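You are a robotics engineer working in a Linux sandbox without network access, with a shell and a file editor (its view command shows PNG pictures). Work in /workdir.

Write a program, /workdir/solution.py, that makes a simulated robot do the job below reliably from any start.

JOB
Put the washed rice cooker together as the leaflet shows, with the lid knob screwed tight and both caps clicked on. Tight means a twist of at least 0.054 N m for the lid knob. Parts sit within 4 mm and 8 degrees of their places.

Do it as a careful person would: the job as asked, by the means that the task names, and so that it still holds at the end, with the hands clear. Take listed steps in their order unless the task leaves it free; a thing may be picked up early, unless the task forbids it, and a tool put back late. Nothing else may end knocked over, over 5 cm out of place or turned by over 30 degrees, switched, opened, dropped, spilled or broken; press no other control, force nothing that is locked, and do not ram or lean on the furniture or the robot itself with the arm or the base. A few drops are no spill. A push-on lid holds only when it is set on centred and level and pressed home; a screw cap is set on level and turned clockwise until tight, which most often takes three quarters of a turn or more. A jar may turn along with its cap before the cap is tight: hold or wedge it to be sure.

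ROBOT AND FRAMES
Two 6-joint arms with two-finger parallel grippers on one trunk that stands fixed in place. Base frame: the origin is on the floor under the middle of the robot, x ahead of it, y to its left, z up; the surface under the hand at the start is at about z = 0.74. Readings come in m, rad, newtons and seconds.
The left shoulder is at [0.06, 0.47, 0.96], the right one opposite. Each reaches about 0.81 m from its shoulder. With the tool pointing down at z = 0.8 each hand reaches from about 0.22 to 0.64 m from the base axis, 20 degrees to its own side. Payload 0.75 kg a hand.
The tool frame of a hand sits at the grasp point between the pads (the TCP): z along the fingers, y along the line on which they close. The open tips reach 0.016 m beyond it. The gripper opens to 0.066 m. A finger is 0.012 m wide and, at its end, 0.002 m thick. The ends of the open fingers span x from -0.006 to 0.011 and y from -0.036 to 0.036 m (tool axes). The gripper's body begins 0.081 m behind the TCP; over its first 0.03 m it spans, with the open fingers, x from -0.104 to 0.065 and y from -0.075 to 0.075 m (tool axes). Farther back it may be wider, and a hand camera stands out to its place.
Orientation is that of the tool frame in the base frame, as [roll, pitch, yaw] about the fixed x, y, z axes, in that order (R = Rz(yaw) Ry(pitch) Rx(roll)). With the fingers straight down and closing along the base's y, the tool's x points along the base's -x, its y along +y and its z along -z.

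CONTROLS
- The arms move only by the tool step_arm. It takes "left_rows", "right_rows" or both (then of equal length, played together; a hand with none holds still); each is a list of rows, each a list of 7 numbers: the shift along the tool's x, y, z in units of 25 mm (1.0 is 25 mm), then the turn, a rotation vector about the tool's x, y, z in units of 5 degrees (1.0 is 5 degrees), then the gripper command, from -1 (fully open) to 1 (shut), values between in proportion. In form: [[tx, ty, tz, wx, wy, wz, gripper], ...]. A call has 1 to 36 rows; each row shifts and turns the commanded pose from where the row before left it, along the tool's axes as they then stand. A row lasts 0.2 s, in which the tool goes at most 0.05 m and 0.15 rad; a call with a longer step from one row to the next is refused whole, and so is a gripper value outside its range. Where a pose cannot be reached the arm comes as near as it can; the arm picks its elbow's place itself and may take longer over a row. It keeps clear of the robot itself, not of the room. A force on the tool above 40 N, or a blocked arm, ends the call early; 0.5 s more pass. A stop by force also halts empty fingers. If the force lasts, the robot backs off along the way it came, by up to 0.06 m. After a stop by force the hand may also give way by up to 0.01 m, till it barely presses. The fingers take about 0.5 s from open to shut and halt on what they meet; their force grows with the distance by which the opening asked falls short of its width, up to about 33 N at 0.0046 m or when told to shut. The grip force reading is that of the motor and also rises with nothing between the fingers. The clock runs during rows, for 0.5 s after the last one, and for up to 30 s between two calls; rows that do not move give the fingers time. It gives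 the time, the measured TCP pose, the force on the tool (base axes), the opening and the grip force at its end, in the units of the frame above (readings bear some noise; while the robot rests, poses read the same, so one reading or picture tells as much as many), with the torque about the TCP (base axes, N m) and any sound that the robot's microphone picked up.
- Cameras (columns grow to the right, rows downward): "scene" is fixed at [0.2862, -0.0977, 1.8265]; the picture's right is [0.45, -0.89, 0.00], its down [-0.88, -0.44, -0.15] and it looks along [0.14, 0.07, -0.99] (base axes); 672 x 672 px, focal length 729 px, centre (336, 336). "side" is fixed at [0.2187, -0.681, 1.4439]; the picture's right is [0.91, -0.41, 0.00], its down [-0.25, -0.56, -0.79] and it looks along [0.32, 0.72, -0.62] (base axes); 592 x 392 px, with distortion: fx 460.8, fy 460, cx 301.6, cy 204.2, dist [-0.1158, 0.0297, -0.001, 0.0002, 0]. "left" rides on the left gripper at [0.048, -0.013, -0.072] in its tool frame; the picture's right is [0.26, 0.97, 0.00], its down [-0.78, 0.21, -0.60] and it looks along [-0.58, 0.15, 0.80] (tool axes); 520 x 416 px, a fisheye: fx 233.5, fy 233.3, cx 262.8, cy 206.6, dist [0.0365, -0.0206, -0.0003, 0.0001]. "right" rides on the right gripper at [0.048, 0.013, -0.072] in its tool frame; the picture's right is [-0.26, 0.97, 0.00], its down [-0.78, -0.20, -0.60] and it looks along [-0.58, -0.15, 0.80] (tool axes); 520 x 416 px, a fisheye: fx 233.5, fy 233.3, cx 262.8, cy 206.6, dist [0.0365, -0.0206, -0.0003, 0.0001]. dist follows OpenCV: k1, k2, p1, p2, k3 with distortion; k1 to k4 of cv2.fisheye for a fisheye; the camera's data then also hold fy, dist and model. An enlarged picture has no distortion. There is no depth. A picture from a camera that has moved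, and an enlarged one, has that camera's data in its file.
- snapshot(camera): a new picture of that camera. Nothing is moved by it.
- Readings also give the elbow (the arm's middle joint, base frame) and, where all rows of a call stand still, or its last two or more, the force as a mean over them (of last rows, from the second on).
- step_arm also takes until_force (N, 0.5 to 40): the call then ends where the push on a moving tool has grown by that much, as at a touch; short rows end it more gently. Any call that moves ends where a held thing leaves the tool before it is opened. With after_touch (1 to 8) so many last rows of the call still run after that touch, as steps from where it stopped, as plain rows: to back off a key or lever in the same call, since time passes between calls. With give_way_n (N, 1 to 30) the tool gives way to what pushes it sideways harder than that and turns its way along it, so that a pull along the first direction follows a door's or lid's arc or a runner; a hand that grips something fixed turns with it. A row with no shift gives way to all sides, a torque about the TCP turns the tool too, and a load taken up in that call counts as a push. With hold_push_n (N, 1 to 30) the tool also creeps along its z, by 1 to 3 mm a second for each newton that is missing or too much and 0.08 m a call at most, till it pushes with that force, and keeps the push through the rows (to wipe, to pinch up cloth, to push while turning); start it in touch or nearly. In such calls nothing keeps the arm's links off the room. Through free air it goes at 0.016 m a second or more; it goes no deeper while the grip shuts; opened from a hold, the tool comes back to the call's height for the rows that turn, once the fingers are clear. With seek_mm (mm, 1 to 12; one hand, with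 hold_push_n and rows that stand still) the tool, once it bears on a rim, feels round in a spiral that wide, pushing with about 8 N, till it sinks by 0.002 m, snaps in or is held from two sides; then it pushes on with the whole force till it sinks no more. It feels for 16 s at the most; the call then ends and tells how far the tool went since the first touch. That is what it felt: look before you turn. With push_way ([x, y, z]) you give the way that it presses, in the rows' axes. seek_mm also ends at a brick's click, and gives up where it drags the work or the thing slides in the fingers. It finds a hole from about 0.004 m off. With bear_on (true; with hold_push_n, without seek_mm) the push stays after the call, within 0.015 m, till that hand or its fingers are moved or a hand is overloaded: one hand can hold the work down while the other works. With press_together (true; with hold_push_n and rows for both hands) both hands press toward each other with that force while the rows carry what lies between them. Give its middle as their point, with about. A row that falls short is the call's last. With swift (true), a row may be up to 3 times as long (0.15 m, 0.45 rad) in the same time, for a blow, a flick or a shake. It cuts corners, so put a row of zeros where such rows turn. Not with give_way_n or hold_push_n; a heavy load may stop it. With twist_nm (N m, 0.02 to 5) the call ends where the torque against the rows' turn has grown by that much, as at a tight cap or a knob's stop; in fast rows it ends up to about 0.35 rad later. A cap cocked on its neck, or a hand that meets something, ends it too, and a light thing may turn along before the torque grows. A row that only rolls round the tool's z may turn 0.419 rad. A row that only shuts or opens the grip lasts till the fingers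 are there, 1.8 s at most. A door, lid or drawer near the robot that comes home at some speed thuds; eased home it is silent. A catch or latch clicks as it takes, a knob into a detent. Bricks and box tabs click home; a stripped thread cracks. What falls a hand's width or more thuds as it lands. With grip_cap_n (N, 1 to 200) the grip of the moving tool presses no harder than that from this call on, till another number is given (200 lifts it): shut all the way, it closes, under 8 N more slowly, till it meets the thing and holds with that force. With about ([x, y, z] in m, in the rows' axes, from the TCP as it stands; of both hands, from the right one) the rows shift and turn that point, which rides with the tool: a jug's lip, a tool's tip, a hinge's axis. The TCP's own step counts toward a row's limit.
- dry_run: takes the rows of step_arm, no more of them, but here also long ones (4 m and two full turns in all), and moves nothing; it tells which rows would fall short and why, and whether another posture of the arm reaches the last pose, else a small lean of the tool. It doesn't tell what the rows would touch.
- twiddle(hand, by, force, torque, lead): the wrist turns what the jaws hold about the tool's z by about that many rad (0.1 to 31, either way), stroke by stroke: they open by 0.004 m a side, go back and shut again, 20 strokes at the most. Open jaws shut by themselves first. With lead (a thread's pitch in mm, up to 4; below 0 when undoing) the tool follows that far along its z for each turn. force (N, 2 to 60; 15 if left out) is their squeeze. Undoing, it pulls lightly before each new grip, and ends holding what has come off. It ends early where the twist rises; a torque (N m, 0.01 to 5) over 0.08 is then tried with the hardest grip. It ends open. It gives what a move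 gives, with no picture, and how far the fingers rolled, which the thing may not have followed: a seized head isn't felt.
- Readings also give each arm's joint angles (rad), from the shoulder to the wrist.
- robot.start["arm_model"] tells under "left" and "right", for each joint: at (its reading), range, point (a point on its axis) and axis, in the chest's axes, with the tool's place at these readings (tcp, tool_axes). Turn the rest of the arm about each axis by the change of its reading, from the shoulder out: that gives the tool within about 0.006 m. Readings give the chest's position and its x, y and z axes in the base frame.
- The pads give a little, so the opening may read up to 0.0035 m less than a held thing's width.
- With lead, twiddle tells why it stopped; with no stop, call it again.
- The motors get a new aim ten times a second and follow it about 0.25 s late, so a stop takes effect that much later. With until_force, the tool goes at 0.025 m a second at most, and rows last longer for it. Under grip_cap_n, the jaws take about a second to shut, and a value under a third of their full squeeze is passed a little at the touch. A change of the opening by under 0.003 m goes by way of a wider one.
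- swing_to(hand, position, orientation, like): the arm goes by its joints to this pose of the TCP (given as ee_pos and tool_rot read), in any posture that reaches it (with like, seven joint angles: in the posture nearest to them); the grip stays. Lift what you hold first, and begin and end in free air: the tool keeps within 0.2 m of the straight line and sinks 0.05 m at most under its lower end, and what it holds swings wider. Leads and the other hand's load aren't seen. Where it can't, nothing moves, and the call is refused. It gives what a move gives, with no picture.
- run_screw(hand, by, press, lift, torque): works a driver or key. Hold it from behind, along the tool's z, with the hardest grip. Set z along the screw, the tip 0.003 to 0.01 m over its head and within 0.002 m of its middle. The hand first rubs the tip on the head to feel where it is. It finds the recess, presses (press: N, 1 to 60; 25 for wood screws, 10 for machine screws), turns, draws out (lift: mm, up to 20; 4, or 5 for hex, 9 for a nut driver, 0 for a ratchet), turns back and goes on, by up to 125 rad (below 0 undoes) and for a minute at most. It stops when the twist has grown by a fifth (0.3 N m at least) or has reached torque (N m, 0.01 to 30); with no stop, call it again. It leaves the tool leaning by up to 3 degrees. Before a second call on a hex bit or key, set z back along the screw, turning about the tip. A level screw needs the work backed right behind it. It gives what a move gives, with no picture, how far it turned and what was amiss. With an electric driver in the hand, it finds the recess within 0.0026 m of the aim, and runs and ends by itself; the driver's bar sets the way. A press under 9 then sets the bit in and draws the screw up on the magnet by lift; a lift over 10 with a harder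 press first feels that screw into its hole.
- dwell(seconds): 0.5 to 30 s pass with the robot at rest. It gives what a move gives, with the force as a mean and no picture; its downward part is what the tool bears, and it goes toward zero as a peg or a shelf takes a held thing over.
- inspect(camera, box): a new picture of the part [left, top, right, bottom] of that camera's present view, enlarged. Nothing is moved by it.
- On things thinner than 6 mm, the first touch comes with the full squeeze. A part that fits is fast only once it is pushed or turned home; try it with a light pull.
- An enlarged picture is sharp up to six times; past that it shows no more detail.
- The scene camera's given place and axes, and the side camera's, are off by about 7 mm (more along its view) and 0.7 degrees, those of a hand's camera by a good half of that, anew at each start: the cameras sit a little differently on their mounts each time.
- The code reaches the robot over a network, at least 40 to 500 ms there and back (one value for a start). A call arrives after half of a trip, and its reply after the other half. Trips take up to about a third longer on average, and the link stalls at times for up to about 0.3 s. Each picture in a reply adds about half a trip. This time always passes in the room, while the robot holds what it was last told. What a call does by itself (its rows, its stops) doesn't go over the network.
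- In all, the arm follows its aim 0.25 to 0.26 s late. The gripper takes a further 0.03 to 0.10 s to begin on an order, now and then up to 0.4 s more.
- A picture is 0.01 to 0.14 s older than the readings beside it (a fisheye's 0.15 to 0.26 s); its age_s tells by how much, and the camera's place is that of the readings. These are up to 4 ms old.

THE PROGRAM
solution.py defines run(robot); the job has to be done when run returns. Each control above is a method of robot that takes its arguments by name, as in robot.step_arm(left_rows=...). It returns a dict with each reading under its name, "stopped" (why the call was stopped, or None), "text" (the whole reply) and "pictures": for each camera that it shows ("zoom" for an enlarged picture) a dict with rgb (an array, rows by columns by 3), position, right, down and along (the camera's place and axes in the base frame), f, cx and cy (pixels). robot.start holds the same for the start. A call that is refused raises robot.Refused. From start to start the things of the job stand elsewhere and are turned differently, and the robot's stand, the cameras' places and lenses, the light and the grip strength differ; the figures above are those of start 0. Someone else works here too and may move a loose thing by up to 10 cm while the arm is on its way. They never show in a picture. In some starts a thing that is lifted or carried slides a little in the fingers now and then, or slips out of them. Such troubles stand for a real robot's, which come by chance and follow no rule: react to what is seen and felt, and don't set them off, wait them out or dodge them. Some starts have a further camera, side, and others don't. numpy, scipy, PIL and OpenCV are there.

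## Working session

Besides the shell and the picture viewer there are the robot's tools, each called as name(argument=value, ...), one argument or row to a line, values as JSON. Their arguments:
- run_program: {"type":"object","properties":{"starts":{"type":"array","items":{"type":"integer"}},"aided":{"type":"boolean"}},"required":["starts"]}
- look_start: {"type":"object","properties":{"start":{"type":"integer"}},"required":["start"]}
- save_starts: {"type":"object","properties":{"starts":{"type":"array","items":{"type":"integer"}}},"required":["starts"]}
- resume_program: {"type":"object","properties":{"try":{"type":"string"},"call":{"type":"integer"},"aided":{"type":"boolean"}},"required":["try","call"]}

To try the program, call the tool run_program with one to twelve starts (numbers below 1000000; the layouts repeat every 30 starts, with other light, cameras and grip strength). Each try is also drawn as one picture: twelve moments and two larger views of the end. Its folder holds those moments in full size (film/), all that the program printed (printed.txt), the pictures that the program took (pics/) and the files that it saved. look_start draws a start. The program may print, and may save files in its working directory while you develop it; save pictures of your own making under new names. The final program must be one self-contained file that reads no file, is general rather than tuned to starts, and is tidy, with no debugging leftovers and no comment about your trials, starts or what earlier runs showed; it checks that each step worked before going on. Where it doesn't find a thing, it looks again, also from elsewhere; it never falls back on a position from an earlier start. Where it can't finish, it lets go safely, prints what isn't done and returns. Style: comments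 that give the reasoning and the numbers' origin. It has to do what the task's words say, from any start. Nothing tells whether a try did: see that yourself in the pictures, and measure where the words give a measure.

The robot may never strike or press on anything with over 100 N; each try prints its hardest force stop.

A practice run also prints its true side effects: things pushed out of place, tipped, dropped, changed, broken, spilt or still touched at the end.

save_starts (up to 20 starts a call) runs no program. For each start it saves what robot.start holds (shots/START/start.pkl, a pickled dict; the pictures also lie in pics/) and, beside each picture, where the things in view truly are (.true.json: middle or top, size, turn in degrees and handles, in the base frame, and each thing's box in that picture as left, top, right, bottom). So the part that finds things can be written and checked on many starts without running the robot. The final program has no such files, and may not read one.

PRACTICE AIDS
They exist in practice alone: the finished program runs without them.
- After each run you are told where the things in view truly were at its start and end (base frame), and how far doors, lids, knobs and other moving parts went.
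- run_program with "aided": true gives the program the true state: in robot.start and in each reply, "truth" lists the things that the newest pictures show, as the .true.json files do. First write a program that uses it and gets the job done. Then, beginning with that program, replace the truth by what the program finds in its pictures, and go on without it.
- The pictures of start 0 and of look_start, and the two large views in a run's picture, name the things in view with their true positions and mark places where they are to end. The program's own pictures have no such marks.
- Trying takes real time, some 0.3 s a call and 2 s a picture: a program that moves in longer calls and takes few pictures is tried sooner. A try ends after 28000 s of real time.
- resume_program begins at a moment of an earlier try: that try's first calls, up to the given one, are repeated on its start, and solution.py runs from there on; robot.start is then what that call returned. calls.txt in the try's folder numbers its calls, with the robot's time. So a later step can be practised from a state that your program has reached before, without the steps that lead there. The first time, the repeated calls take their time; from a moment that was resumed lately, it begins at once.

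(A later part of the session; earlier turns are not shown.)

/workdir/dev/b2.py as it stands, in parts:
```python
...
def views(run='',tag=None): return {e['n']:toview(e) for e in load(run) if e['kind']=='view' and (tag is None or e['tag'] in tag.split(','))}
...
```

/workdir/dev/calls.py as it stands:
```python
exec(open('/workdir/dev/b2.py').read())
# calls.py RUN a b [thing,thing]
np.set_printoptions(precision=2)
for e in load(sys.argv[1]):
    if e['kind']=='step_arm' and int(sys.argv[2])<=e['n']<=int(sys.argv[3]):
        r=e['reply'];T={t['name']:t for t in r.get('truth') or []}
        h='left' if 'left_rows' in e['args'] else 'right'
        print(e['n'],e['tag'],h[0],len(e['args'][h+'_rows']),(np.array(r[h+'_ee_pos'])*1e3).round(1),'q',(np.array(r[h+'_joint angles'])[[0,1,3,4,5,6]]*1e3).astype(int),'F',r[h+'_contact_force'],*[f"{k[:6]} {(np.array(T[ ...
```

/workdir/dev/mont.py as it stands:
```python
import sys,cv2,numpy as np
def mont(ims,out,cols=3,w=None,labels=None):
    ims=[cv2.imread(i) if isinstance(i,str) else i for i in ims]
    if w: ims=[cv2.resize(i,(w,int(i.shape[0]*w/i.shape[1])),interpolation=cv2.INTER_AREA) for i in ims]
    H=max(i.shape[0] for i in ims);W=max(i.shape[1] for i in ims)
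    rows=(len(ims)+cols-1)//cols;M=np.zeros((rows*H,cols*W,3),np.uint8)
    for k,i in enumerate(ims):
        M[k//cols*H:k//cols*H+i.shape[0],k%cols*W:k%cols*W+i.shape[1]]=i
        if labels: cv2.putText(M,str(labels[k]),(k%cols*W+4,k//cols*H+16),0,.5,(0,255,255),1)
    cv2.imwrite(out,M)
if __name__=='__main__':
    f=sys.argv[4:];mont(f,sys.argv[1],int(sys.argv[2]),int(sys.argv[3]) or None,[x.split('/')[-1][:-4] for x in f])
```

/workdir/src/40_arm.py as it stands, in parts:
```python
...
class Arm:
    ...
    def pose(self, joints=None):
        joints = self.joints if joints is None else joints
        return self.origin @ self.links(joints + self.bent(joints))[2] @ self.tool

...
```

```bash
cd /workdir && grep "] lid \|TURNED\|CENTRED\|LID\|TROUBLE\|strokes\|truth  lid" runs/044_start222/notes.txt | cut -c1-200 | sed -e 's/steam bas.*//' 
```

```text
[153 347s] TROUBLE the switch cap did not click
[367 876s] lid 0.35 1.6711567188479843
[369 881s] lid close 0.36 6.120259939417993
[369 881s] strokes left 4 -82.5 lean 50.0
[407 1062s] lid 0.31 0.3635842601642623
[409 1065s] lid close 0.37 1.4127724827033947
[409 1065s] TURNED [-329.7   -4.7  325.     1.2] centre [ 1.3 -2.3]
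[409 1065s]    truth  lid knob [518.   3. 910.] y102.0 t0; cooker li [518.   3. 889.] y-89.0 t0; 
[409 1065s] strokes left 4 -82.5 lean 50.0
[451 1214s] lid 0.3 -0.3275767373497127
[453 1219s] lid close 0.36 0.7297988169151717
[453 1219s] TURNED [-330.2   -0.7  654.6    0.5] centre [-1.2 -1.3]
[453 1219s]    truth  lid knob [515.   4. 909.] y130.0 t0; cooker li [515.   4. 889.] y-90.0 t0; 
[453 1219s] strokes left 4 -82.5 lean 50.0
[493 1395s] lid 0.26 -2.8975326604083014
[495 1400s] lid close 0.33 -1.5702979006741502
[495 1400s] TURNED [-330.    -2.3  982.2   -1.8] centre [ 1.  -2.3]
[495 1400s]    truth  lid knob [518.   3. 908.] y162.0 t0; cooker li [518.   3. 889.] y-92.0 t0; 
[495 1400s] strokes left 1 -102.77939877408312 lean 50.0
[511 1479s] lid 0.24 -9.504667608567006
[513 1485s] lid close 0.31 -3.7129020573564624
[513 1485s] TURNED [-103.6   -2.1 1083.6   -3.9] centre [0.1 1.6]
[513 1485s]    truth  lid knob [516.   6. 908.] y59.0 t0; cooker li [516.   6. 889.] y-95.0 t0; 
[513 1485s] strokes left 1 -14.999999999999998 lean 50.0
[528 1560s] lid 0.25 -24.199308529767787
[530 1566s] lid close 0.28 -17.67796429678713
[530 1566s] TURNED [ -14.6  -14.  1084.2  -17.9] centre [ 0.5 -0.4]
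[530 1566s]    truth  lid knob [517.   4. 908.] y45.0 t0; cooker li [517.   4. 889.] y-109.0 t0; 
[530 1566s] strokes left 1 26.88299920581378 lean 50.0
[543 1615s] lid 0.38 4.885057365788794
[545 1619s] lid close 0.36 9.471439672641765
[545 1619s] TURNED [  26.7   22.6 1080.1    4.7] centre [1.1 0.4]
[545 1619s]    truth  lid knob [517.   4. 908.] y72.0 t0; cooker li [517.   4. 889.] y-82.0 t0; 
[545 1619s] strokes left 1 -6.680022456762154 lean 50.0
[560 1674s] lid 0.3 -2.784110252966967
[562 1677s] lid close 0.34 1.9867268963061568
[562 1677s] TURNED [  -7.    -2.9 1084.2    1.8] centre [ 0.6 -0. ]
[562 1677s]    truth  lid knob [517.   4. 908.] y64.0 t0; cooker li [517.   4. 889.] y-90.0 t0; 
[562 1677s] strokes left 1 7.218308012720474 lean 50.0
[577 1719s] lid 0.34 3.624494871556379
[579 1723s] lid close 0.37 8.396054912887731
[579 1723s] TURNED [   6.8    6.4 1083.8    8.2] centre [-0.4  1.5]
[579 1723s]    truth  lid knob [516.   5. 908.] y71.0 t0; cooker li [516.   5. 889.] y-84.0 t0; 
[579 1723s] strokes left 1 -12.305187617815609 lean 50.0
[595 1766s] lid 0.25 -11.815753260096416
[597 1771s] lid close 0.35 -4.727905798009039
[597 1771s] TURNED [ -12.7  -13.1 1083.4   -4.9] centre [ 0.2 -0.8]
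[597 1771s]    truth  lid knob [516.   3. 908.] y58.0 t0; cooker li [516.   3. 889.] y-96.0 t0; 
[597 1771s] strokes left 1 13.932940707035673 lean 50.0
[610 1814s] lid 0.37 3.4436965378219555
[612 1818s] lid close 0.35 8.132930701401557
[612 1818s] TURNED [  12.6    8.2 1079.     3.2] centre [0.5 0.2]
[612 1818s]    truth  lid knob [517.   4. 908.] y70.0 t0; cooker li [517.   4. 889.] y-84.0 t0; 
[612 1818s] strokes left 1 5.761338371204696 lean 50.0
[625 1842s] lid 0.37 8.957832180038881
[627 1844s] lid close 0.35 13.80482531541548
[627 1844s] TURNED [   5.6    5.5 1078.9    8.8] centre [0.7 0.6]
[627 1844s]    truth  lid knob [517.   5. 908.] y76.0 t0; cooker li [517.   5. 889.] y-78.0 t0; 
[627 1845s] strokes left 1 -8.752797271012247 lean 50.0
[642 1888s] lid 0.33 -0.051708689247357276
[644 1893s] lid close 0.36 4.542414821557541
[644 1893s] TURNED [  -9.1   -4.4 1083.6    4.3] centre [-0.2 -0.6]
[644 1893s]    truth  lid knob [516.   3. 908.] y67.0 t0; cooker li [516.   3. 889.] y-87.0 t0; 
[644 1893s] strokes left 1 -9.061190833165075 lean 50.0
[660 1938s] lid 0.25 -12.163436225035678
[662 1942s] lid close 0.32 -5.0541105975426195
[662 1942s] TURNED [  -9.3   -9.6 1083.3   -5.3] centre [ 0.6 -1. ]
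[662 1942s]    truth  lid knob [517.   3. 908.] y57.0 t0; cooker li [517.   3. 889.] y-97.0 t0; 
[662 1942s] strokes left 1 14.259145506569267 lean 50.0
[674 1980s] lid 0.36 4.245247871856618
[676 1984s] lid close 0.34 8.893761673895188
[676 1984s] TURNED [  14.3    9.3 1078.3    4. ] centre [-0.8  0.5]
[676 1984s]    truth  lid knob [515.   5. 908.] y71.0 t0; cooker li [515.   5. 889.] y-83.0 t0; 
[676 1984s] strokes left 1 -4.040212962829982 lean 50.0
[691 2025s] lid 0.34 0.32141763206054197
[693 2029s] lid close 0.35 4.966418805146545
[693 2029s] TURNED [  -3.5    0.7 1082.5    4.8] centre [ 1.3 -0.4]
[693 2029s]    truth  lid knob [517.   4. 908.] y67.0 t0; cooker li [517.   4. 889.] y-87.0 t0; 
[693 2029s] strokes left 1 -8.97615397056627 lean 50.0
[708 2071s] lid 0.25 -11.835789318110741
[710 2074s] lid close 0.33 -4.7966186411604275
[710 2074s] TURNED [  -9.2   -9.8 1082.    -5. ] centre [-0.4 -0.7]
[710 2074s]    truth  lid knob [516.   3. 908.] y58.0 t0; cooker li [516.   3. 889.] y-97.0 t0; 
[710 2074s] strokes left 1 14.001653550187072 lean 50.0
[724 2103s] lid 0.37 3.7586712802799536
[726 2106s] lid close 0.36 8.35067499083861
[726 2106s] TURNED [  13.4    8.6 1077.1    3.6] centre [ 0.5 -0.4]
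[726 2106s]    truth  lid knob [517.   4. 908.] y71.0 t0; cooker li [517.   4. 889.] y-83.0 t0; 
[726 2106s] strokes left 1 -3.5536363712533072 lean 50.0
[740 2133s] lid 0.33 0.08346830427586256
[742 2136s] lid close 0.34 4.577094318380675
[742 2136s] TURNED [  -3.7    0.8 1081.6    4.4] centre [ 0.8 -0.5]
[742 2136s]    truth  lid knob [517.   3. 908.] y67.0 t0; cooker li [517.   3. 889.] y-87.0 t0; 
[742 2136s] TROUBLE the knob would not come tight with the lid in place
[749 2145s] lid 0.33 0.03508101925765782
[751 2148s] lid close 0.35 4.577531375146535
[751 2149s] strokes left 1 -6.541447401007813 lean 50.0
[767 2183s] lid 0.26 -7.229853327722028
[769 2186s] lid close 0.32 -2.633609120681295
[769 2186s] TURNED [  -6.7   -7.2 1081.1   -2.7] centre [ 0.3 -0.8]
[769 2186s]    truth  lid knob [517.   3. 908.] y60.0 t0; cooker li [517.   3. 889.] y-94.0 t0; 
[773 2194s] lid 0.27 -7.2593627902601074
[775 2198s] lid close 0.31 -2.6929242158569555
[775 2199s] strokes left 1 -89.33109196837721 lean 50.0
[791 2243s] lid 0.19 -92.95641245923167
[793 2246s] lid close 0.3 -93.870671991903
[793 2246s] TURNED [ -90.   -91.2 1079.9  -93.8] centre [-1.5  1. ]
[793 2246s]    truth  lid knob [515.   5. 908.] y-29.0 t0; cooker li [515.   5. 889.] y177.0 t0; 
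[839 2339s] lid 0.45 -92.87675800997744
[839 2339s] LID -92.85274182574328 1.817346007029035
[839 2339s]    truth  lid knob [515.   5. 908.] y-29.0 t0; cooker li [515.   5. 889.] y177.0 t0; 
[840 2341s] lid 0.44 -92.94196921375064
[840 2341s] strokes left 1 101.91795302951647 lean 50.0
[854 2369s] lid 0.53 5.897482652957914
[854 2369s] TURNED [ 101.7   98.8 1077.1    5.9] centre [-0.   0.2]
[854 2369s]    truth  lid knob [517.   4. 908.] y73.0 t0; cooker li [517.   4. 889.] y-83.0 t0; 
[854 2369s] strokes left 1 -7.921498837192074 lean 50.0
[871 2409s] lid 0.52 -0.4701715483166743
[871 2409s] TURNED [  -8.    -6.4 1078.7   -0.4] centre [ 1.1 -0.1]
[871 2409s]    truth  lid knob [518.   3. 908.] y65.0 t0; cooker li [518.   3. 889.] y-89.0 t0; 
```

```bash
cd /workdir && grep -v "sink\|peck\| pad \|push " runs/044_start120/notes.txt | cut -c1-170 | sed -n '18,135p'
```

```text
[41 96s] right look [ 0.5  0.4  1.6  0.9  0.8 -1.1] (np.float64(0.4), array([-1.4, -0.2, -0.1,  0.3,  4.9,  2.9]))
[44 104s] right look [0.6 0.5 1.3 0.6 1.  2.5] (np.float64(0.42), array([ 0.5, -0.1,  0.5, -0.4,  0.7, -1.4]))
[44 104s] [ 0.1 -0.8  2.   1.4 -0.3 -3.3 -1.6  1.9 -1.5 -5.2 10.4  0.2 -2.2 -0.5 -1.2  0.9 -0.3  0.7 -2.9  2.  -0.2]
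[44 104s] [[ 0.1  0.1 -0.4  0.8 -2.1  0.2]
 [-0.1  0.2  0.3 -0.8  1.4 -1.6]
 [-0.1 -0.1 -0.4  0.8 -1.1  1.7]
 [ 0.1 -0.3  0.1  0.5  1.5  1.6]
 [ 0.1 -0.   0.3 -0.6  0.6 -1. ]]
[47 111s] search inner pot [ 32.  234.   46.8] 0.45
[49 113s] search paddle [-166.  -276.    88.2] 0.41
[52 117s] search lid [  96.  -230.    22.8] 0.47
[54 120s] search steam basket [-146.   226.    21.6] 0.55
[56 123s] search paddle holder [-176.  -112.    25.2] 0.65
[56 123s] mouth paddle holder facing 0.96 96 0.87
[58 126s] search drip cup [-164.   108.    22.8] 0.75
[58 126s] mouth drip cup facing 0.94 71 0.85
[60 129s] search lid knob [-250.   -32.    13.2] 0.42
[62 133s] hole lid knob [ 1.   0.1 -0. ] sight 0.53 dark -0.00
[65 140s] search switch cap [-252.   172.     8.8] 0.61
[65 140s] hole switch cap [ 0. -0. -1.] sight 0.95 dark 0.01
[67 144s] hole switch cap [ 0.9 -0.3  0. ] sight 0.53 dark -0.04
[69 148s] hole switch cap [-0.9  0.3 -0. ] sight 0.51 dark -0.00
[72 154s] search vent cap [-106.  -294.     8.4] 0.5
[72 154s] hole vent cap [-0. -0. -1.] sight 0.94 dark -0.02
[73 156s] cooker 0.6 [-0.  -0.   0.  -0.   0.  -0.3]
[74 157s] check switch cap 0.56 [ 0.  -0.  -0.  -1.5 -1.9  2.5]
[74 157s] ===== switch cap Lw26:14@160>15@0
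[76 160s] look switch cap 0.56 146 [-0.7 -0.2  0.2  0.3 -1.4  4.9]
[82 167s] pick miss [-0.5 -0.3 -1.3  3.2  1.6  1.9]
[90 187s] held 0.73 109 0.73 109 [-1.2 -0.1  2.4  1.4 -1.1 -2.4]
[90 188s] base cooker 0.51 299 [-0.1 -0.2 -0.5 -1.9  1.5  0.3]
[90 188s] room [0.5 0.5 0.5] free 5.7 elbow 1.29
[101 209s] held 0.28 105 0.42 69 [-3.  -0.1  4.8  2.7 10.7  3.4]
[101 209s] tipping 0.18/0.8 0.23/2.8 0.43/6.7 0.22/8.0 0.15/14.0
[101 209s] left [3.1 0.4 0.2]
[104 215s] look switch cap 0.4 172 [  6.6   0.3   3.5 -15.1  15.8  -2.2]
[104 215s] ===== switch cap Lw26:21@-3>22@0
[106 220s] look switch cap 0.43 170 [  1.1  -0.2   2.5  -1.5 111.8  -8.5]
[112 227s] pick miss [-1.4  0.1 -0.5 12.5  2.6  3.5]
[121 249s] held 0.65 116 0.65 116 [ -3.7  -0.2   7.9 -13.  -27.1   7.3]
[121 249s] base cooker 0.45 548 [-0.1  0.2 -0.5  1.8 -0.4  2.3]
[121 249s] room [0.5 0.5 0.5] free 5.4 elbow 1.37
[130 264s] held 0.64 119 0.64 119 [ 0.3  0.1 -0.3 -7.6  9.  -5.6]
[130 265s] tipping 0.44/0.1 0.25/0.1 0.20/3.5 0.20/8.8 0.12/13.9
[130 265s] left [-1.4  0.3 -1.3]
[133 270s] look switch cap 0.14 169 [ -6.    6.2   0.5  -5.8 -31.5  -5.7]
[133 270s] TROUBLE the switch cap is not where it should be
[137 278s] cooker 0.59 [ 0.  -0.1  0.  -0.   0.   0.4]
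[139 281s] search switch cap [-140.    -2.     8.8] 0.81
[139 281s] hole switch cap [ 0. -0. -1.] sight 0.95 dark -0.01
[139 281s] hole switch cap [1.  0.2 0. ] sight 0.31 dark -0.08
[141 286s] hole switch cap [-1.  -0.2 -0. ] sight 0.35 dark 0.17
[141 286s] ===== switch cap Lw26:15@10>15@0
[143 292s] look switch cap 0.59 167 [ 0.2 -0.4 -1.3  0.5 -3.3 -0.2]
[147 296s] pick miss [-0.4  0.3 -1.7  6.3  1.   0.4]
[154 308s] held 0.72 122 0.72 123 [-0.6  0.2  0.  -8.5 -4.  -2. ]
[154 308s] base cooker 0.43 537 [-0.1  0.2 -0.6  0.4 -0.8  1.3]
[154 308s] room [0.4 0.5 0.5] free 5.6 elbow 1.26
[166 330s] held 0.7 120 0.68 122 [ 0.   0.  -0.1 -4.8 -2.1 -0.6]
[166 330s] tipping 0.28/1.6 0.23/2.2 0.40/5.1 0.16/9.7 0.19/12.7
[166 330s] left [-3.4 -2.   8.1]
[173 344s] held 0.71 123 0.71 123 [-0.1 -0.   0.2  3.2 -0.4  1.5]
[173 344s] base cooker 0.42 537 [ 0.1 -0.  -0.7  0.2 -0.5  1.6]
[173 344s] room [0.4 0.5 0.5] free 5.6 elbow 1.28
[193 388s] held 0.7 120 0.7 122 [ 0.   0.1  0.  -2.3  4.7 -3.2]
[193 388s] tipping 0.28/2.5 0.23/3.1 0.41/5.9 0.22/9.8 0.21/12.1
[193 388s] left [-3.2 -2.4  7.8]
[201 407s] held 0.74 122 0.74 122 [-0.  -0.  -0.1  1.4 -5.9  0.5]
[201 407s] base cooker 0.45 508 [ 0.5  0.  -0.4  0.1 -1.3  2.4]
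[201 407s] room [0.4 0.5 0.5] free 5.6 elbow 1.29
[221 450s] held 0.68 121 0.66 122 [ 0.1 -0.  -0.2 -3.1  0.7  1.3]
[221 451s] tipping 0.23/0.8 0.41/3.7 0.25/3.3 0.22/9.6 0.11/14.1
[221 451s] left [-3.4 -2.3  8.3]
[222 456s] TROUBLE the switch cap stays on top
[234 485s] cooker 0.59 [ 1.2 -0.3  0.  -0.   0.   1.7]
[236 488s] search switch cap [-138.    -4.     8.8] 0.79
[236 488s] hole switch cap [ 0. -0. -1.] sight 0.95 dark -0.01
[236 488s] hole switch cap [1.  0.2 0. ] sight 0.31 dark -0.10
[238 495s] hole switch cap [-1.  -0.2 -0. ] sight 0.35 dark 0.18
[238 496s] ===== switch cap Lw26:37@9>52@0
[240 503s] look switch cap 0.66 199 [-0.3 -0.4 -0.2  6.6 11.5 14.5]
[245 510s] pick miss [-0.2  0.6 -1.6 17.7 -8.   6.7]
[252 533s] held 0.81 117 0.8 118 [ 0.2  0.  -0.1 -6.3 -8.9  6.7]
[252 533s] base cooker 0.51 572 [-0.   0.1 -0.6  1.3  1.5  5.3]
[252 533s] room [0.4 0.4 0.5] free 3.0 elbow 1.64
[270 578s] held 0.78 123 0.78 123 [  0.   -0.1  -0.5   2.8 -14.9   1.8]
[270 578s] tipping 0.53/0.1 0.35/1.2 0.22/5.1 0.14/11.1 0.09/15.4
[270 578s] left [-1.5  1.   4.5]
[273 586s] look switch cap 0.71 188 [ 0.4 -1.   2.  -9.9 48.1 20.2]
[275 593s] cooker 0.59 [ 1.  -0.   0.  -0.   0.  -6.4]
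[275 594s] press Lw0:75@14>75@14
[287 623s] TROUBLE the switch cap did not click
[291 630s] cooker 0.59 [ 1.2 -0.1  0.  -0.   0.  -5.9]
[293 632s] search switch cap [-34.  346.    8.8] 0.27
[294 634s] search switch cap [-214.   346.     8.8] 0.13
[295 636s] search switch cap [-95.2   0.5  49.5] 0.76
[295 636s] hole switch cap [-0.   0.1 -1. ] sight 0.94 dark -0.03
[295 636s] hole switch cap [1.  0.1 0. ] sight 0.34 dark -0.06
[297 641s] hole switch cap [-1.  -0.1 -0. ] sight 0.21 dark -0.01
[297 641s] ===== switch cap Lw26:16@23>15@0
[299 645s] look switch cap 0.63 145 [  3.    0.4  -3.6 -92.9 -15.1 -29.8]
[302 649s] pick miss [ -0.5  -0.9   0.3 -22.7 -14.6  -9.2]
[311 669s] held 0.78 100 0.78 100 [-2.1 -0.   4.7 -7.5 16.7 10.4]
[311 669s] base cooker 0.49 283 [ -0.5  -0.5  -0.3  -2.4   0.9 -21.4]
[311 669s] room [0.4 0.4 0.5] free 3.8 elbow 1.29
[324 694s] held 0.31 100 0.41 71 [-2.2  0.3  4.8 -8.3 67.7 -5. ]
[324 695s] tipping 0.18/0.4 0.22/3.5 0.34/5.5 0.14/8.5 0.13/12.2
[324 695s] left [ 2.2 -1.2  1.3]
[327 701s] look switch cap 0.52 98 [  6.9   1.    2.4 -14.   42.9   3.8]
[329 709s] cooker 0.59 [  0.6   0.2   0.   -0.    0.  -28. ]
[329 710s] press Lw0:75@13>75@13
[349 764s] TROUBLE the switch cap did not click
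[353 773s] cooker 0.59 [  2.2  -0.3   0.   -0.    0.  -20.4]
[355 775s] search switch cap [-34.  346.    8.8] 0.24
[356 777s] search switch cap [-214.   346.     8.8] 0.16
[357 779s] search switch cap [-94.2   1.6  49.5] 0.64
[357 779s] hole switch cap [-0.  0. -1.] sight 0.93 dark -0.06
[357 779s] hole switch cap [ 1.  0. -0.] sight 0.35 dark 0.88
```

```bash
cd /workdir && cat dev/pick.py; sed -n 1,60p dev/b2.py; python3 dev/pick.py 044_start120 65,67,69,76,139,141,238,357 400 4
```

```text
exec(open('/workdir/dev/b2.py').read())
# pick.py RUN n,n,n width cols [gain]
V=views(sys.argv[1]);L=[(int(n),V[int(n)]) for n in sys.argv[2].split(',')]
mont([draw(v,gain=float(sys.argv[5]) if len(sys.argv)>5 else 1.2) for n,v in L],'/workdir/v/a.png',int(sys.argv[4]),int(sys.argv[3]),[f"{n} {v.e['cam']} {v.e['tag']}" for n,v in L])
import glob,pickle,sys,json,time
sys.path.insert(0,'/workdir/dev')
for f in sorted(glob.glob('/workdir/src/*.py')): exec(compile(open(f).read(),f,'exec'))
from mont import mont
note=print
np.set_printoptions(precision=1,suppress=True,linewidth=170)
def rundir(run): return (glob.glob(f'/workdir/runs/{run}') or sorted(glob.glob(f'/workdir/runs/{run}*')))[-1] if run else sorted(glob.glob('/workdir/runs/*'))[-1]
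def load(run=''): return pickle.load(open(rundir(run)+'/log2.pkl','rb'))
def toview(e):
    v=View.__new__(View);v.__dict__.update(e['lens']);v.pose=v.pose.copy();v.rgb=e['rgb'];v.screens=[];v.blurred={}
    v.tone=np.log(cv2.GaussianBlur(v.rgb.astype(np.float32),(0,0),.8)+14)
    if 'tool' in e: v.screens=[(finger_screen(e['width']),e['tool'])]
    v.e=e;return v
def views(run='',tag=None): return {e['n']:toview(e) for e in load(run) if e['kind']=='view' and (tag is None or e['tag'] in tag.split(','))}
def draw(v,items=(),up=1,gain=1.0):
    im=cv2.resize(np.clip(v.rgb[:,:,::-1]*float(gain),0,255).astype(np.uint8),None,fx=up,fy=up,interpolation=cv2.INTER_CUBIC)
    for k,(s,T) in enumerate(items):
        for p in v.edges(s,T)[2]:
            cv2.circle(im,tuple(int(x) for x in ((p+.5)*up-.5)*16),16,[(0,255,255),(255,0,255),(0,255,0)][k%3],-1,cv2.LINE_AA,4)
    for k,P in enumerate(getattr(v,'e',{}).get('marks',[]) if not items else []):
        for p in P: cv2.circle(im,tuple(int(x) for x in ((p+.5)*up-.5)*16),16,[(0,255,255),(255,0,255),(0,255,0)][k%3],-1,cv2.LINE_AA,4)
    return im
def plane(v,T,o,a,b,ra,rb,k=4,gain=2.,grid=10):
    A,B=np.meshgrid(np.arange(ra[0]*k,ra[1]*k)/k,np.arange(rb[1]*k,rb[0]*k,-1)/k)
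    P=carry(T,(np.array(o)+A[...,None]*a+B[...,None]*b)*MM)
    im=np.clip(sample(v.rgb,v.pixels(P))[:,:,::-1]*float(gain),0,255).astype(np.uint8).copy()
    for x in range(ra[0],ra[1],grid): im[::6,(x-ra[0])*k]=(0,255,255);cv2.putText(im,str(x),((x-ra[0])*k,10),0,.33,(0,0,255))
    for x in range(rb[1],rb[0],-grid): im[(rb[1]-x)*k,::6]=(0,255,255);cv2.putText(im,str(x),(0,(rb[1]-x)*k+4),0,.33,(0,0,255))
    return im
class Fake:
    def __init__(s,start): s.start=start
def cell(run='',name='cal.pkl',start=None):
    d=rundir(run);c=Cell(Fake(pickle.load(open((start or d)+'/start.pkl','rb'))))
    for o,x in zip([c]+c.arms,pickle.load(open(d+'/'+name,'rb'))): o.__dict__.update(x)
    return c
def job(run,name):
    d=pickle.load(open(rundir(run)+'/'+name+'.pkl','rb'));c=Job(Fake(d['start']))
    for o,x in zip([c]+c.arms,d['objs']): o.__dict__.update(x)
    c.scene_lens.pose=c.scene_fix@c.scene_given
    c.things['stand']=Thing('stand',stand_shape());c.things['trunk']=Thing('trunk', Shape().block(cuboid(-200, 195, -700, 700, 500, 820), spacing=0))
    for k,p in d['things'].items():
        if k in c.things: c.things[k].pose=p
    for p in c.parts: p.lies_flat=d.get('flat',{}).get(p.name,True)
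    return c
```

View /workdir/v/a.png

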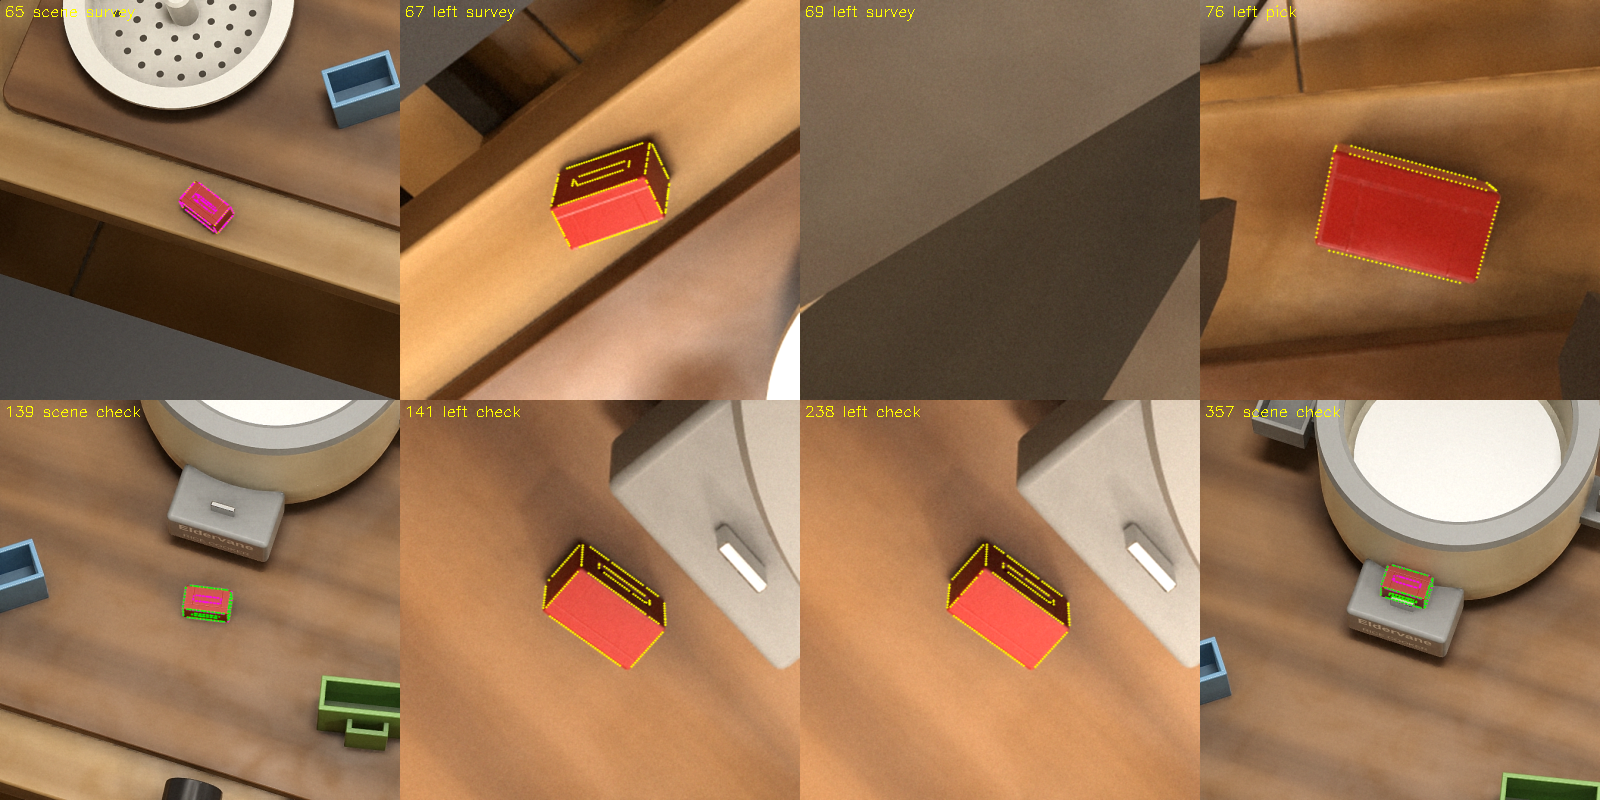

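```bash
cd /workdir && cat > t10.py <<'E'
exec(open('/workdir/dev/b2.py').read())
V=views('044_start120')
for n in (67,69,141): print(n,V[n].eye*1e3,V[n].pose[:3,2],V[n].e['joints'],V[n].e['tool'][:3,3]*1e3)
ims=[cv2.resize(np.clip((V[n].rgb[:,:,::-1]/255.)**.5*255,0,255).astype(np.uint8),None,fx=1,fy=1) for n in (67,141,238)]
ims=[im[im.shape[0]//4:-im.shape[0]//4,im.shape[1]//4:-im.shape[1]//4] for im in ims]
ims.append(cv2.imread('/workdir/start0/pics/000_side.png'));ims.append(cv2.imread('/workdir/start0/pics/000_scene.png'))
mont(ims,'/workdir/v/a.png',3,520,['a']*5)
E
python3 t10.py; grep -h "] hole" runs/04[34]_start*/notes.txt | awk '{print $4,$5,$(NF-2),$NF}' | sort -k1,2 -k4,4n | awk '{printf "%s%s(%s) ", ($1$2!=p?"\n"$1" "$2": ":""), $4,$3; p=$1$2}'
```

```text
67 [-428.4  381.9  335.6] [ 0.3 -0.1 -0.9] [ 0.9 -0.8  2.4 -0.1  1.8 -0.1] [-407.5  374.6  250.1]
69 [-40.5 137.1 337.1] [-0.1 -0.3 -0.9] [ 0.8  0.5  1.1 -0.4  1.5 -1.7] [-47.9 116.8 251.5]
141 [-24.1 117.  337.2] [-0.1 -0.3 -0.9] [ 0.8  0.6  1.  -0.4  1.5 -1.7] [-32.2  97.3 251.4]

lid knob: -0.18(0.96) -0.13(0.96) -0.13(0.99) -0.12(0.97) -0.05(0.89) -0.04(0.98) -0.03(0.86) -0.03(0.97) -0.02(0.66) -0.02(0.97) -0.01(0.96) -0.00(0.53) 0.00(0.54) 0.00(0.62) -0.00(0.95) 0.01(0.53) 0.01(0.62) 0.01(0.67) 0.02(0.94) 0.03(0.90) 0.06(0.89) 
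switch cap: -0.58(0.54) -0.10(0.31) -0.09(0.65) -0.08(0.17) -0.08(0.31) -0.06(0.16) -0.06(0.34) -0.06(0.53) -0.06(0.93) -0.05(0.16) -0.05(0.34) -0.05(0.57) -0.05(0.61) -0.05(0.80) -0.04(0.16) -0.04(0.33) -0.04(0.49) -0.04(0.52) -0.04(0.53) -0.04(0.61) -0.04(0.71) -0.03(0.16) -0.03(0.36) -0.03(0.36) -0.03(0.52) -0.03(0.64) -0.03(0.94) -0.02(0.53) -0.02(0.65) -0.02(0.90) -0.02(0.94) -0.02(0.97) -0.02(0.97) -0.02(0.97) -0.02(0.97) -0.01(0.21) -0.01(0.53) -0.01(0.55) -0.01(0.55) -0.01(0.61) -0.01(0.95) -0.01(0.95) -0.01(0.99) -0.00(0.08) -0.00(0.51) -0.00(0.51) -0.00(0.52) -0.00(0.53) 0.00(0.53) -0.00(0.55) -0.00(0.55) 0.00(0.55) -0.00(0.56) 0.00(0.58) -0.00(0.60) 0.00(0.60) 0.00(0.80) 0.00(0.90) 0.00(0.94) 0.00(0.96) -0.00(0.97) -0.00(0.97) 0.00(0.97) -0.00(0.98) 0.00(0.98) 0.00(0.98) 0.00(0.99) -0.00(1.00) 0.01(0.31) 0.01(0.55) 0.01(0.58) 0.01(0.60) 0.01(0.61) 0.01(0.61) 0.01(0.92) 0.01(0.95) 0.01(0.97) 0.02(0.44) 0.02(0.45) 0.02(0.54) 0.03(0.49) 0.03(0.63) 0.05(0.09) 0.05(0.50) 0.07(0.26) 0.17(0.35) 0.18(0.35) 0.18(0.96) 0.41(0.51) 0.88(0.35) 0.94(0.53) 
vent cap: -0.42(0.71) -0.20(0.71) -0.19(0.71) -0.19(0.71) -0.19(0.71) -0.19(0.71) -0.04(0.41) -0.02(0.94) -0.01(0.96) -0.01(0.99) -0.00(0.67) -0.00(0.67) -0.00(0.67) -0.00(0.67) -0.00(0.67) 0.00(0.67) -0.00(0.93) -0.00(0.93) 0.00(0.94) -0.00(0.96) -0.00(0.97) -0.00(0.97) -0.00(0.98) 0.00(0.98) -0.00(0.99) -0.00(0.99) 0.00(0.99) 
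```

View /workdir/v/a.png

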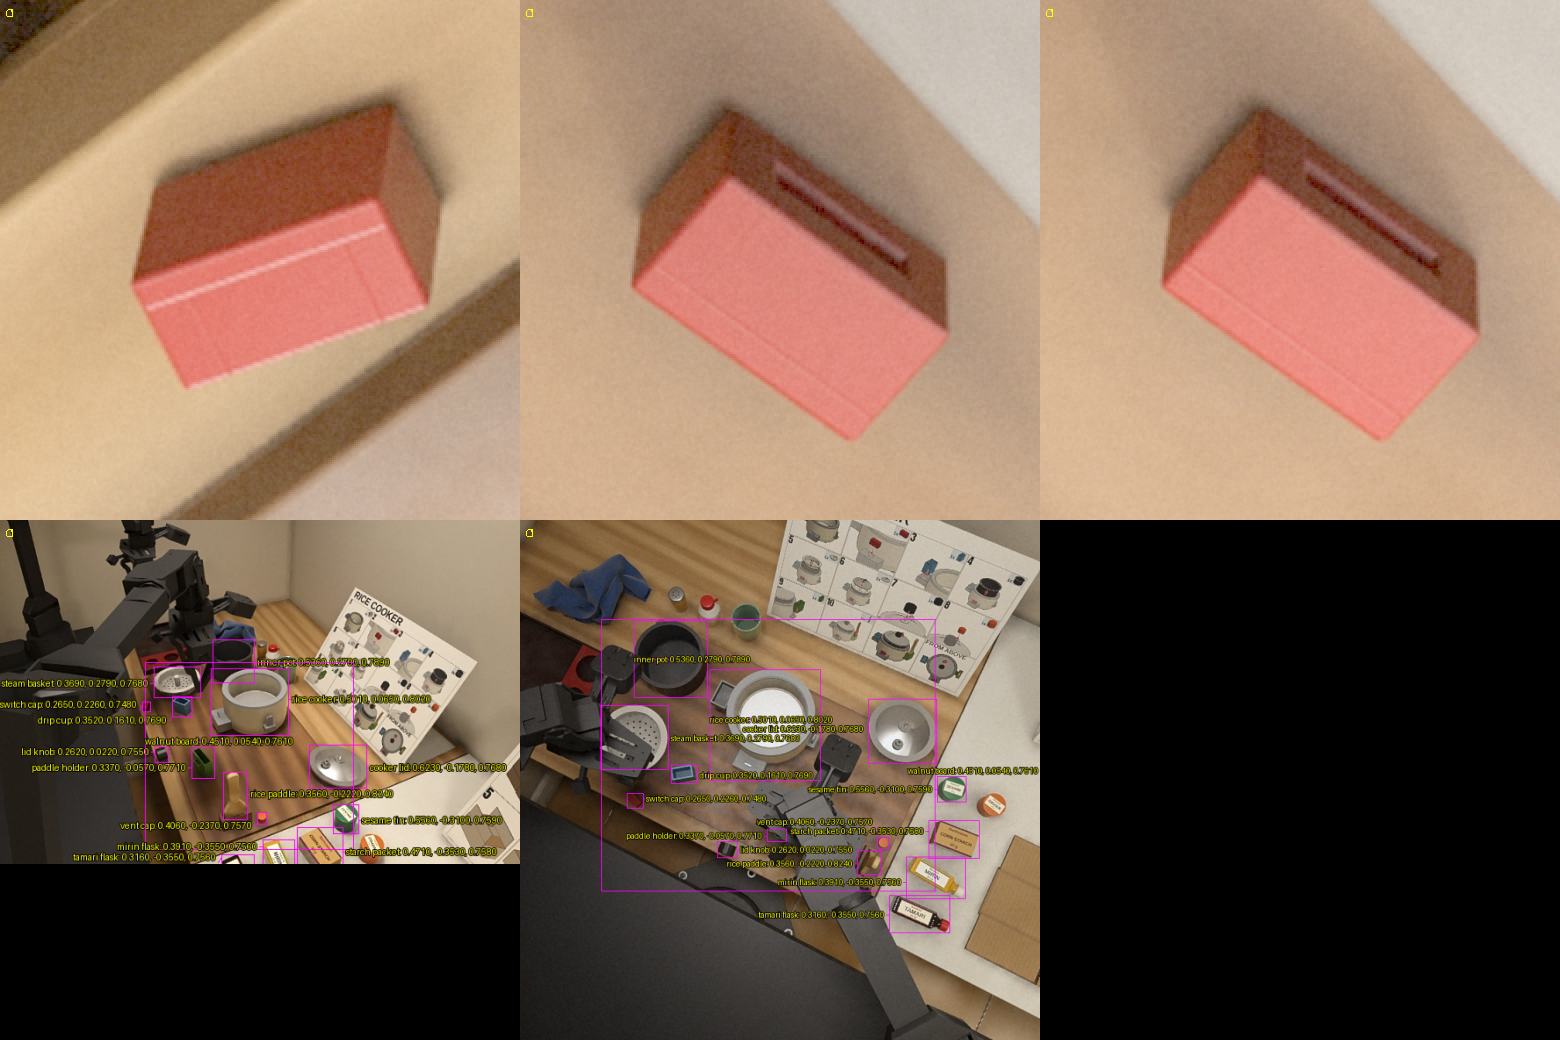

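```bash
cd /workdir && grep -n "FIT lid \|FIT lid knob" runs/044_start120/notes.txt; awk '/FIT lid True/{f=1} f&&/strokes/{exit} f' runs/044_start120/notes.txt | cut -c1-190 | head -120
```

```text
465:[705 1477s] FIT lid True {'switch cap'}
579:[949 2133s] FIT lid knob True {'switch cap', 'lid knob'}
[705 1477s] FIT lid True {'switch cap'}
[705 1477s]    truth lid cooker li [515.  57. 889.] y-90.0 t0; rice cook [503.  65. 802.] y-93.0 t0;
[705 1477s] SAVED s5.pkl after call 705
[707 1483s] cooker 0.6 [  0.9  -0.7   0.   -0.    0.  -55. ]
[708 1484s] check lid knob 0.42 [-0.   0.  -0.  -0.   0.2  2.3]
[708 1485s] ===== lid knob Lw32:14@6>75@15
[710 1492s] look lid knob 0.5 135 [-0.4 -0.5  0.3 -0.8  6.9 -0.7]
[720 1505s] TROUBLE something is in the way
[724 1516s] cooker 0.6 [  0.9  -0.7   0.   -0.    0.1 -55. ]
[726 1520s] search lid knob [-250.   -34.    13.2] 0.43
[728 1525s] hole lid knob [ 1.   0.1 -0. ] sight 0.53 dark 0.01
[728 1526s] ===== lid knob Lw32:14@6>75@15
[731 1537s] look lid knob 0.55 146 [-0.3 -0.7  0.3 -1.1  8.9 -0.7]
[736 1544s]    >> None left hand out of reach, approached as far as the arm can: row 1 (row 1: the arm would meet the robot's body; short by 0.003 m and 0.0 rad)
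[736 1544s] TROUBLE the arm fell short
[740 1555s] cooker 0.61 [  0.9  -0.7   0.   -0.    0.1 -55. ]
[742 1558s] search lid knob [-250.   -32.    13.2] 0.42
[744 1563s] hole lid knob [ 1.   0.1 -0. ] sight 0.54 dark 0.00
[744 1564s] ===== lid knob Lw32:7@6>82@-89
[747 1572s] look lid knob 0.34 113 [-0.9 -0.3 -0.6  0.1 -0.6 -0.3]
[753 1580s] pick miss [ 1.3 -0.4  0.2  5.7 -2.1 -7.5]
[754 1581s] shut pad [-259.2  -31.8    4.8] w 30.4 gf 32 F [ 1.1 -3.6  0.3] M [11. -1.  1.]
[755 1584s] lifted pad [-258.   -30.    36.5] w 30.4 gf 33 F [-0.1 -0.1 -4.1] M [10. -2.  2.]
[762 1604s] held 0.55 94 0.55 94 [ 0.4  0.   0.3  0.7 -2.4  3. ]
[762 1604s] base lid 0.35 164 [-0.1 -1.  -0.3 -3.  -4.4  0. ]
[762 1604s] room [0.4 0.4 0.4] free 4.0 elbow 1.45
[766 1612s] peck 0 [0. 0.] hover [  0.3   0.  -10.   -9.9  -3.9 -18.1]
[767 1614s]    sink [  0.3  -0.3  -7.7 -17.3  -0.6 -21.2] balk 1.2 Fz 0.1
[768 1616s]    sink [  0.1  -0.4  -6.1 -22.7   2.3 -24.2] balk 1.9 Fz 1.0
[769 1619s]    sink [  0.3   0.   -2.2 -31.6   8.1 -30.4] balk 0.0 Fz 0.9
[770 1623s]    sink [ -0.5   0.3  -1.1 -31.1   2.4 -39.8] balk 2.1 Fz 1.9
[771 1628s]    sink [ -0.4  -0.1  -0.6 -30.   -1.  -43.2] balk 3.7 Fz 2.8
[774 1639s] held 0.56 94 0.56 94 [ 0.1 -0.   0.2 -0.7 23.4 -3.2]
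[774 1639s] left [-0.2 -0.3  0.1]
[775 1645s] open pad [ -2.8   1.6 166.3] w 48.0 gf 0 F [-1.8  0.5  0.5] M [-13.   4.  -4.]
[777 1649s] look lid knob 0.55 112 [ 0.1  0.2  0.5 23.5 -0.2 -0. ]
[779 1654s] lid 0.38 0.14203979797583982
[781 1659s] lid close 0.31 1.2010331365519014
```

```bash
cd /workdir && python3 dev/calls.py 044_start120 709 723 | cut -c1-200; python3 dev/calls.py 044_start120 729 738 | cut -c1-200; grep -n "TROUBLE" -B14 runs/044_start149/notes.txt | cut -c1-160 | tail -22
```

```text
709 pick l 26 [245.4  13.6 807.1] q [ 1306   635  1532  -379   930 -1595] F [-0.2, 7.8, 1.7] 
711 pick l 7 [244.8  11.2 784.5] q [ 1300   684  1525  -370   888 -1604] F [-2.5, 8.3, 1.5] 
712 pick l 4 [246.7  12.  773.7] q [ 1293   709  1522  -365   871 -1604] F [-2.8, 7.2, 2.2] 
713 pick l 3 [247.6   9.5 771.3] q [ 1293   714  1522  -368   855 -1590] F [-1.8, 1.9, 2.1] 
714 pick l 3 [247.7   9.6 771.1] q [ 1293   714  1522  -368   853 -1590] F [-0.6, 1.6, 2.3] 
715 pick l 3 [247.8   9.7 770.9] q [ 1293   714  1522  -368   853 -1590] F [-1.0, 1.3, 2.8] 
716 pick l 3 [247.8   9.2 770.8] q [ 1293   716  1522  -368   852 -1590] F [-0.8, 0.0, 1.8] 
717 pick l 3 [247.6   8.6 770. ] q [ 1290   716  1524  -361   843 -1593] F [0.3, -3.6, 1.3] 
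718 pick l 3 [247.5   9.  769.6] q [ 1290   716  1524  -361   843 -1593] F [0.7, -2.8, 3.0] 
719 pick l 3 [247.6   8.9 769.4] q [ 1290   716  1525  -361   840 -1593] F [0.0, -3.4, 1.0] 
720 pick l 4 [248.3  13.  776.7] q [ 1292   716  1494  -358   920 -1600] F [-1.4, 6.9, 1.2] 
721 pick l 2 [248.3  12.6 776.9] q [ 1293   716  1492  -358   920 -1600] F [-0.8, 3.2, 0.3] 
722 pick l 8 [248.9  12.3 815.8] q [ 1293   646  1475  -340  1006 -1627] F [-0.2, 1.6, -4.5] 
723 pick l 26 [ 300.4  448.6 1058.9] q [  80 -389 1965    9 1566   73] F [-0.4, -0.6, 0.9] 
729 pick r 13 [ 297.6 -451.5 1058.3] q [  72 -394 1970    7 1573   70] F [2.1, 1.2, 2.6] 
730 pick l 26 [251.2  11.7 806.8] q [ 1290   644  1517  -361   930 -1613] F [-2.4, 8.2, 1.2] 
732 pick l 7 [248.2  10.3 787.3] q [ 1292   684  1515  -358   895 -1614] F [0.4, 1.5, 2.4] 
733 pick l 4 [247.4   9.8 776.2] q [ 1293   703  1520  -363   866 -1606] F [0.1, -2.3, 2.4] 
734 pick l 3 [247.3  11.5 771.7] q [ 1293   712  1522  -363   866 -1602] F [-1.2, 1.1, 2.0] 
735 pick l 3 [247.3  11.8 771.4] q [ 1292   712  1522  -363   866 -1602] F [-0.8, 1.1, 1.4] 
736 pick l 3 [247.3  11.9 771.2] q [ 1292   714  1522  -363   866 -1602] F [0.2, 2.0, 1.4] 
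737 pick l 2 [247.3  12.1 771.2] q [ 1292   714  1522  -363   866 -1602] F [-0.5, 3.9, 1.1] 
738 pick l 9 [247.7  12.9 812.3] q [ 1292   632  1513  -342   951 -1632] F [-0.6, 2.3, -4.5] 
439-[716 1986s] held 0.5 221 0.5 221 [ -3.4  -0.1   1.4   9.9 -48.6  27.5]
440-[716 1986s] base paddle holder 0.55 340 [ 1.7 -0.3 -0.3 -3.7 -2.6 10.3]
441-[716 1986s] room [0.3 0.3 0.2] free 30.0 elbow 0.77
442-[720 1991s] peck 0 [0. 0.] hover [  0.9   0.1 -40.9  -2.7  -2.8   0.3]
443-[721 1993s]    sink [  0.1  -0.4 -37.7  -4.6  -1.1  -2.9] balk 0.3 Fz 2.0
444-[722 1994s]    sink [ -1.8   0.2 -37.    0.7   8.4  -2.3] balk 3.1 Fz 2.8
445-[723 1995s]    sink [  1.    0.7 -31.1   3.1  -2.3   1.7] balk 0.0 Fz 2.1
446-[724 1996s]    sink [ -0.5  -0.8 -24.4  -0.8   1.4  -2.6] balk 3.3 Fz 1.9
447-[725 1998s]    sink [  0.3   0.6 -14.5   1.3  -2.5  -0.9] balk 0.1 Fz 2.4
448-[726 2000s]    sink [ 0.3  0.3 -7.2  1.  -2.3  2.8] balk 1.4 Fz 2.6
449-[727 2002s]    sink [ 0.1  0.4 -1.7  1.  -1.4  0.7] balk 0.0 Fz 1.9
450-[728 2004s]    sink [-1.3 -1.2  0.8 -3.3  6.2 -3.3] balk 0.2 Fz 9.4
451-[729 2007s] open pad [   0.7 -103.1  146.5] w 25.0 gf 0 F [3.2 1.9 2.5] M [ 5.  2. -2.]
452-[732 2011s] look paddle 0.21 408 [  3.7   8.7  -0.8  38.3  52.8 192.4]
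453:[732 2011s] TROUBLE the paddle is not where it should be
```

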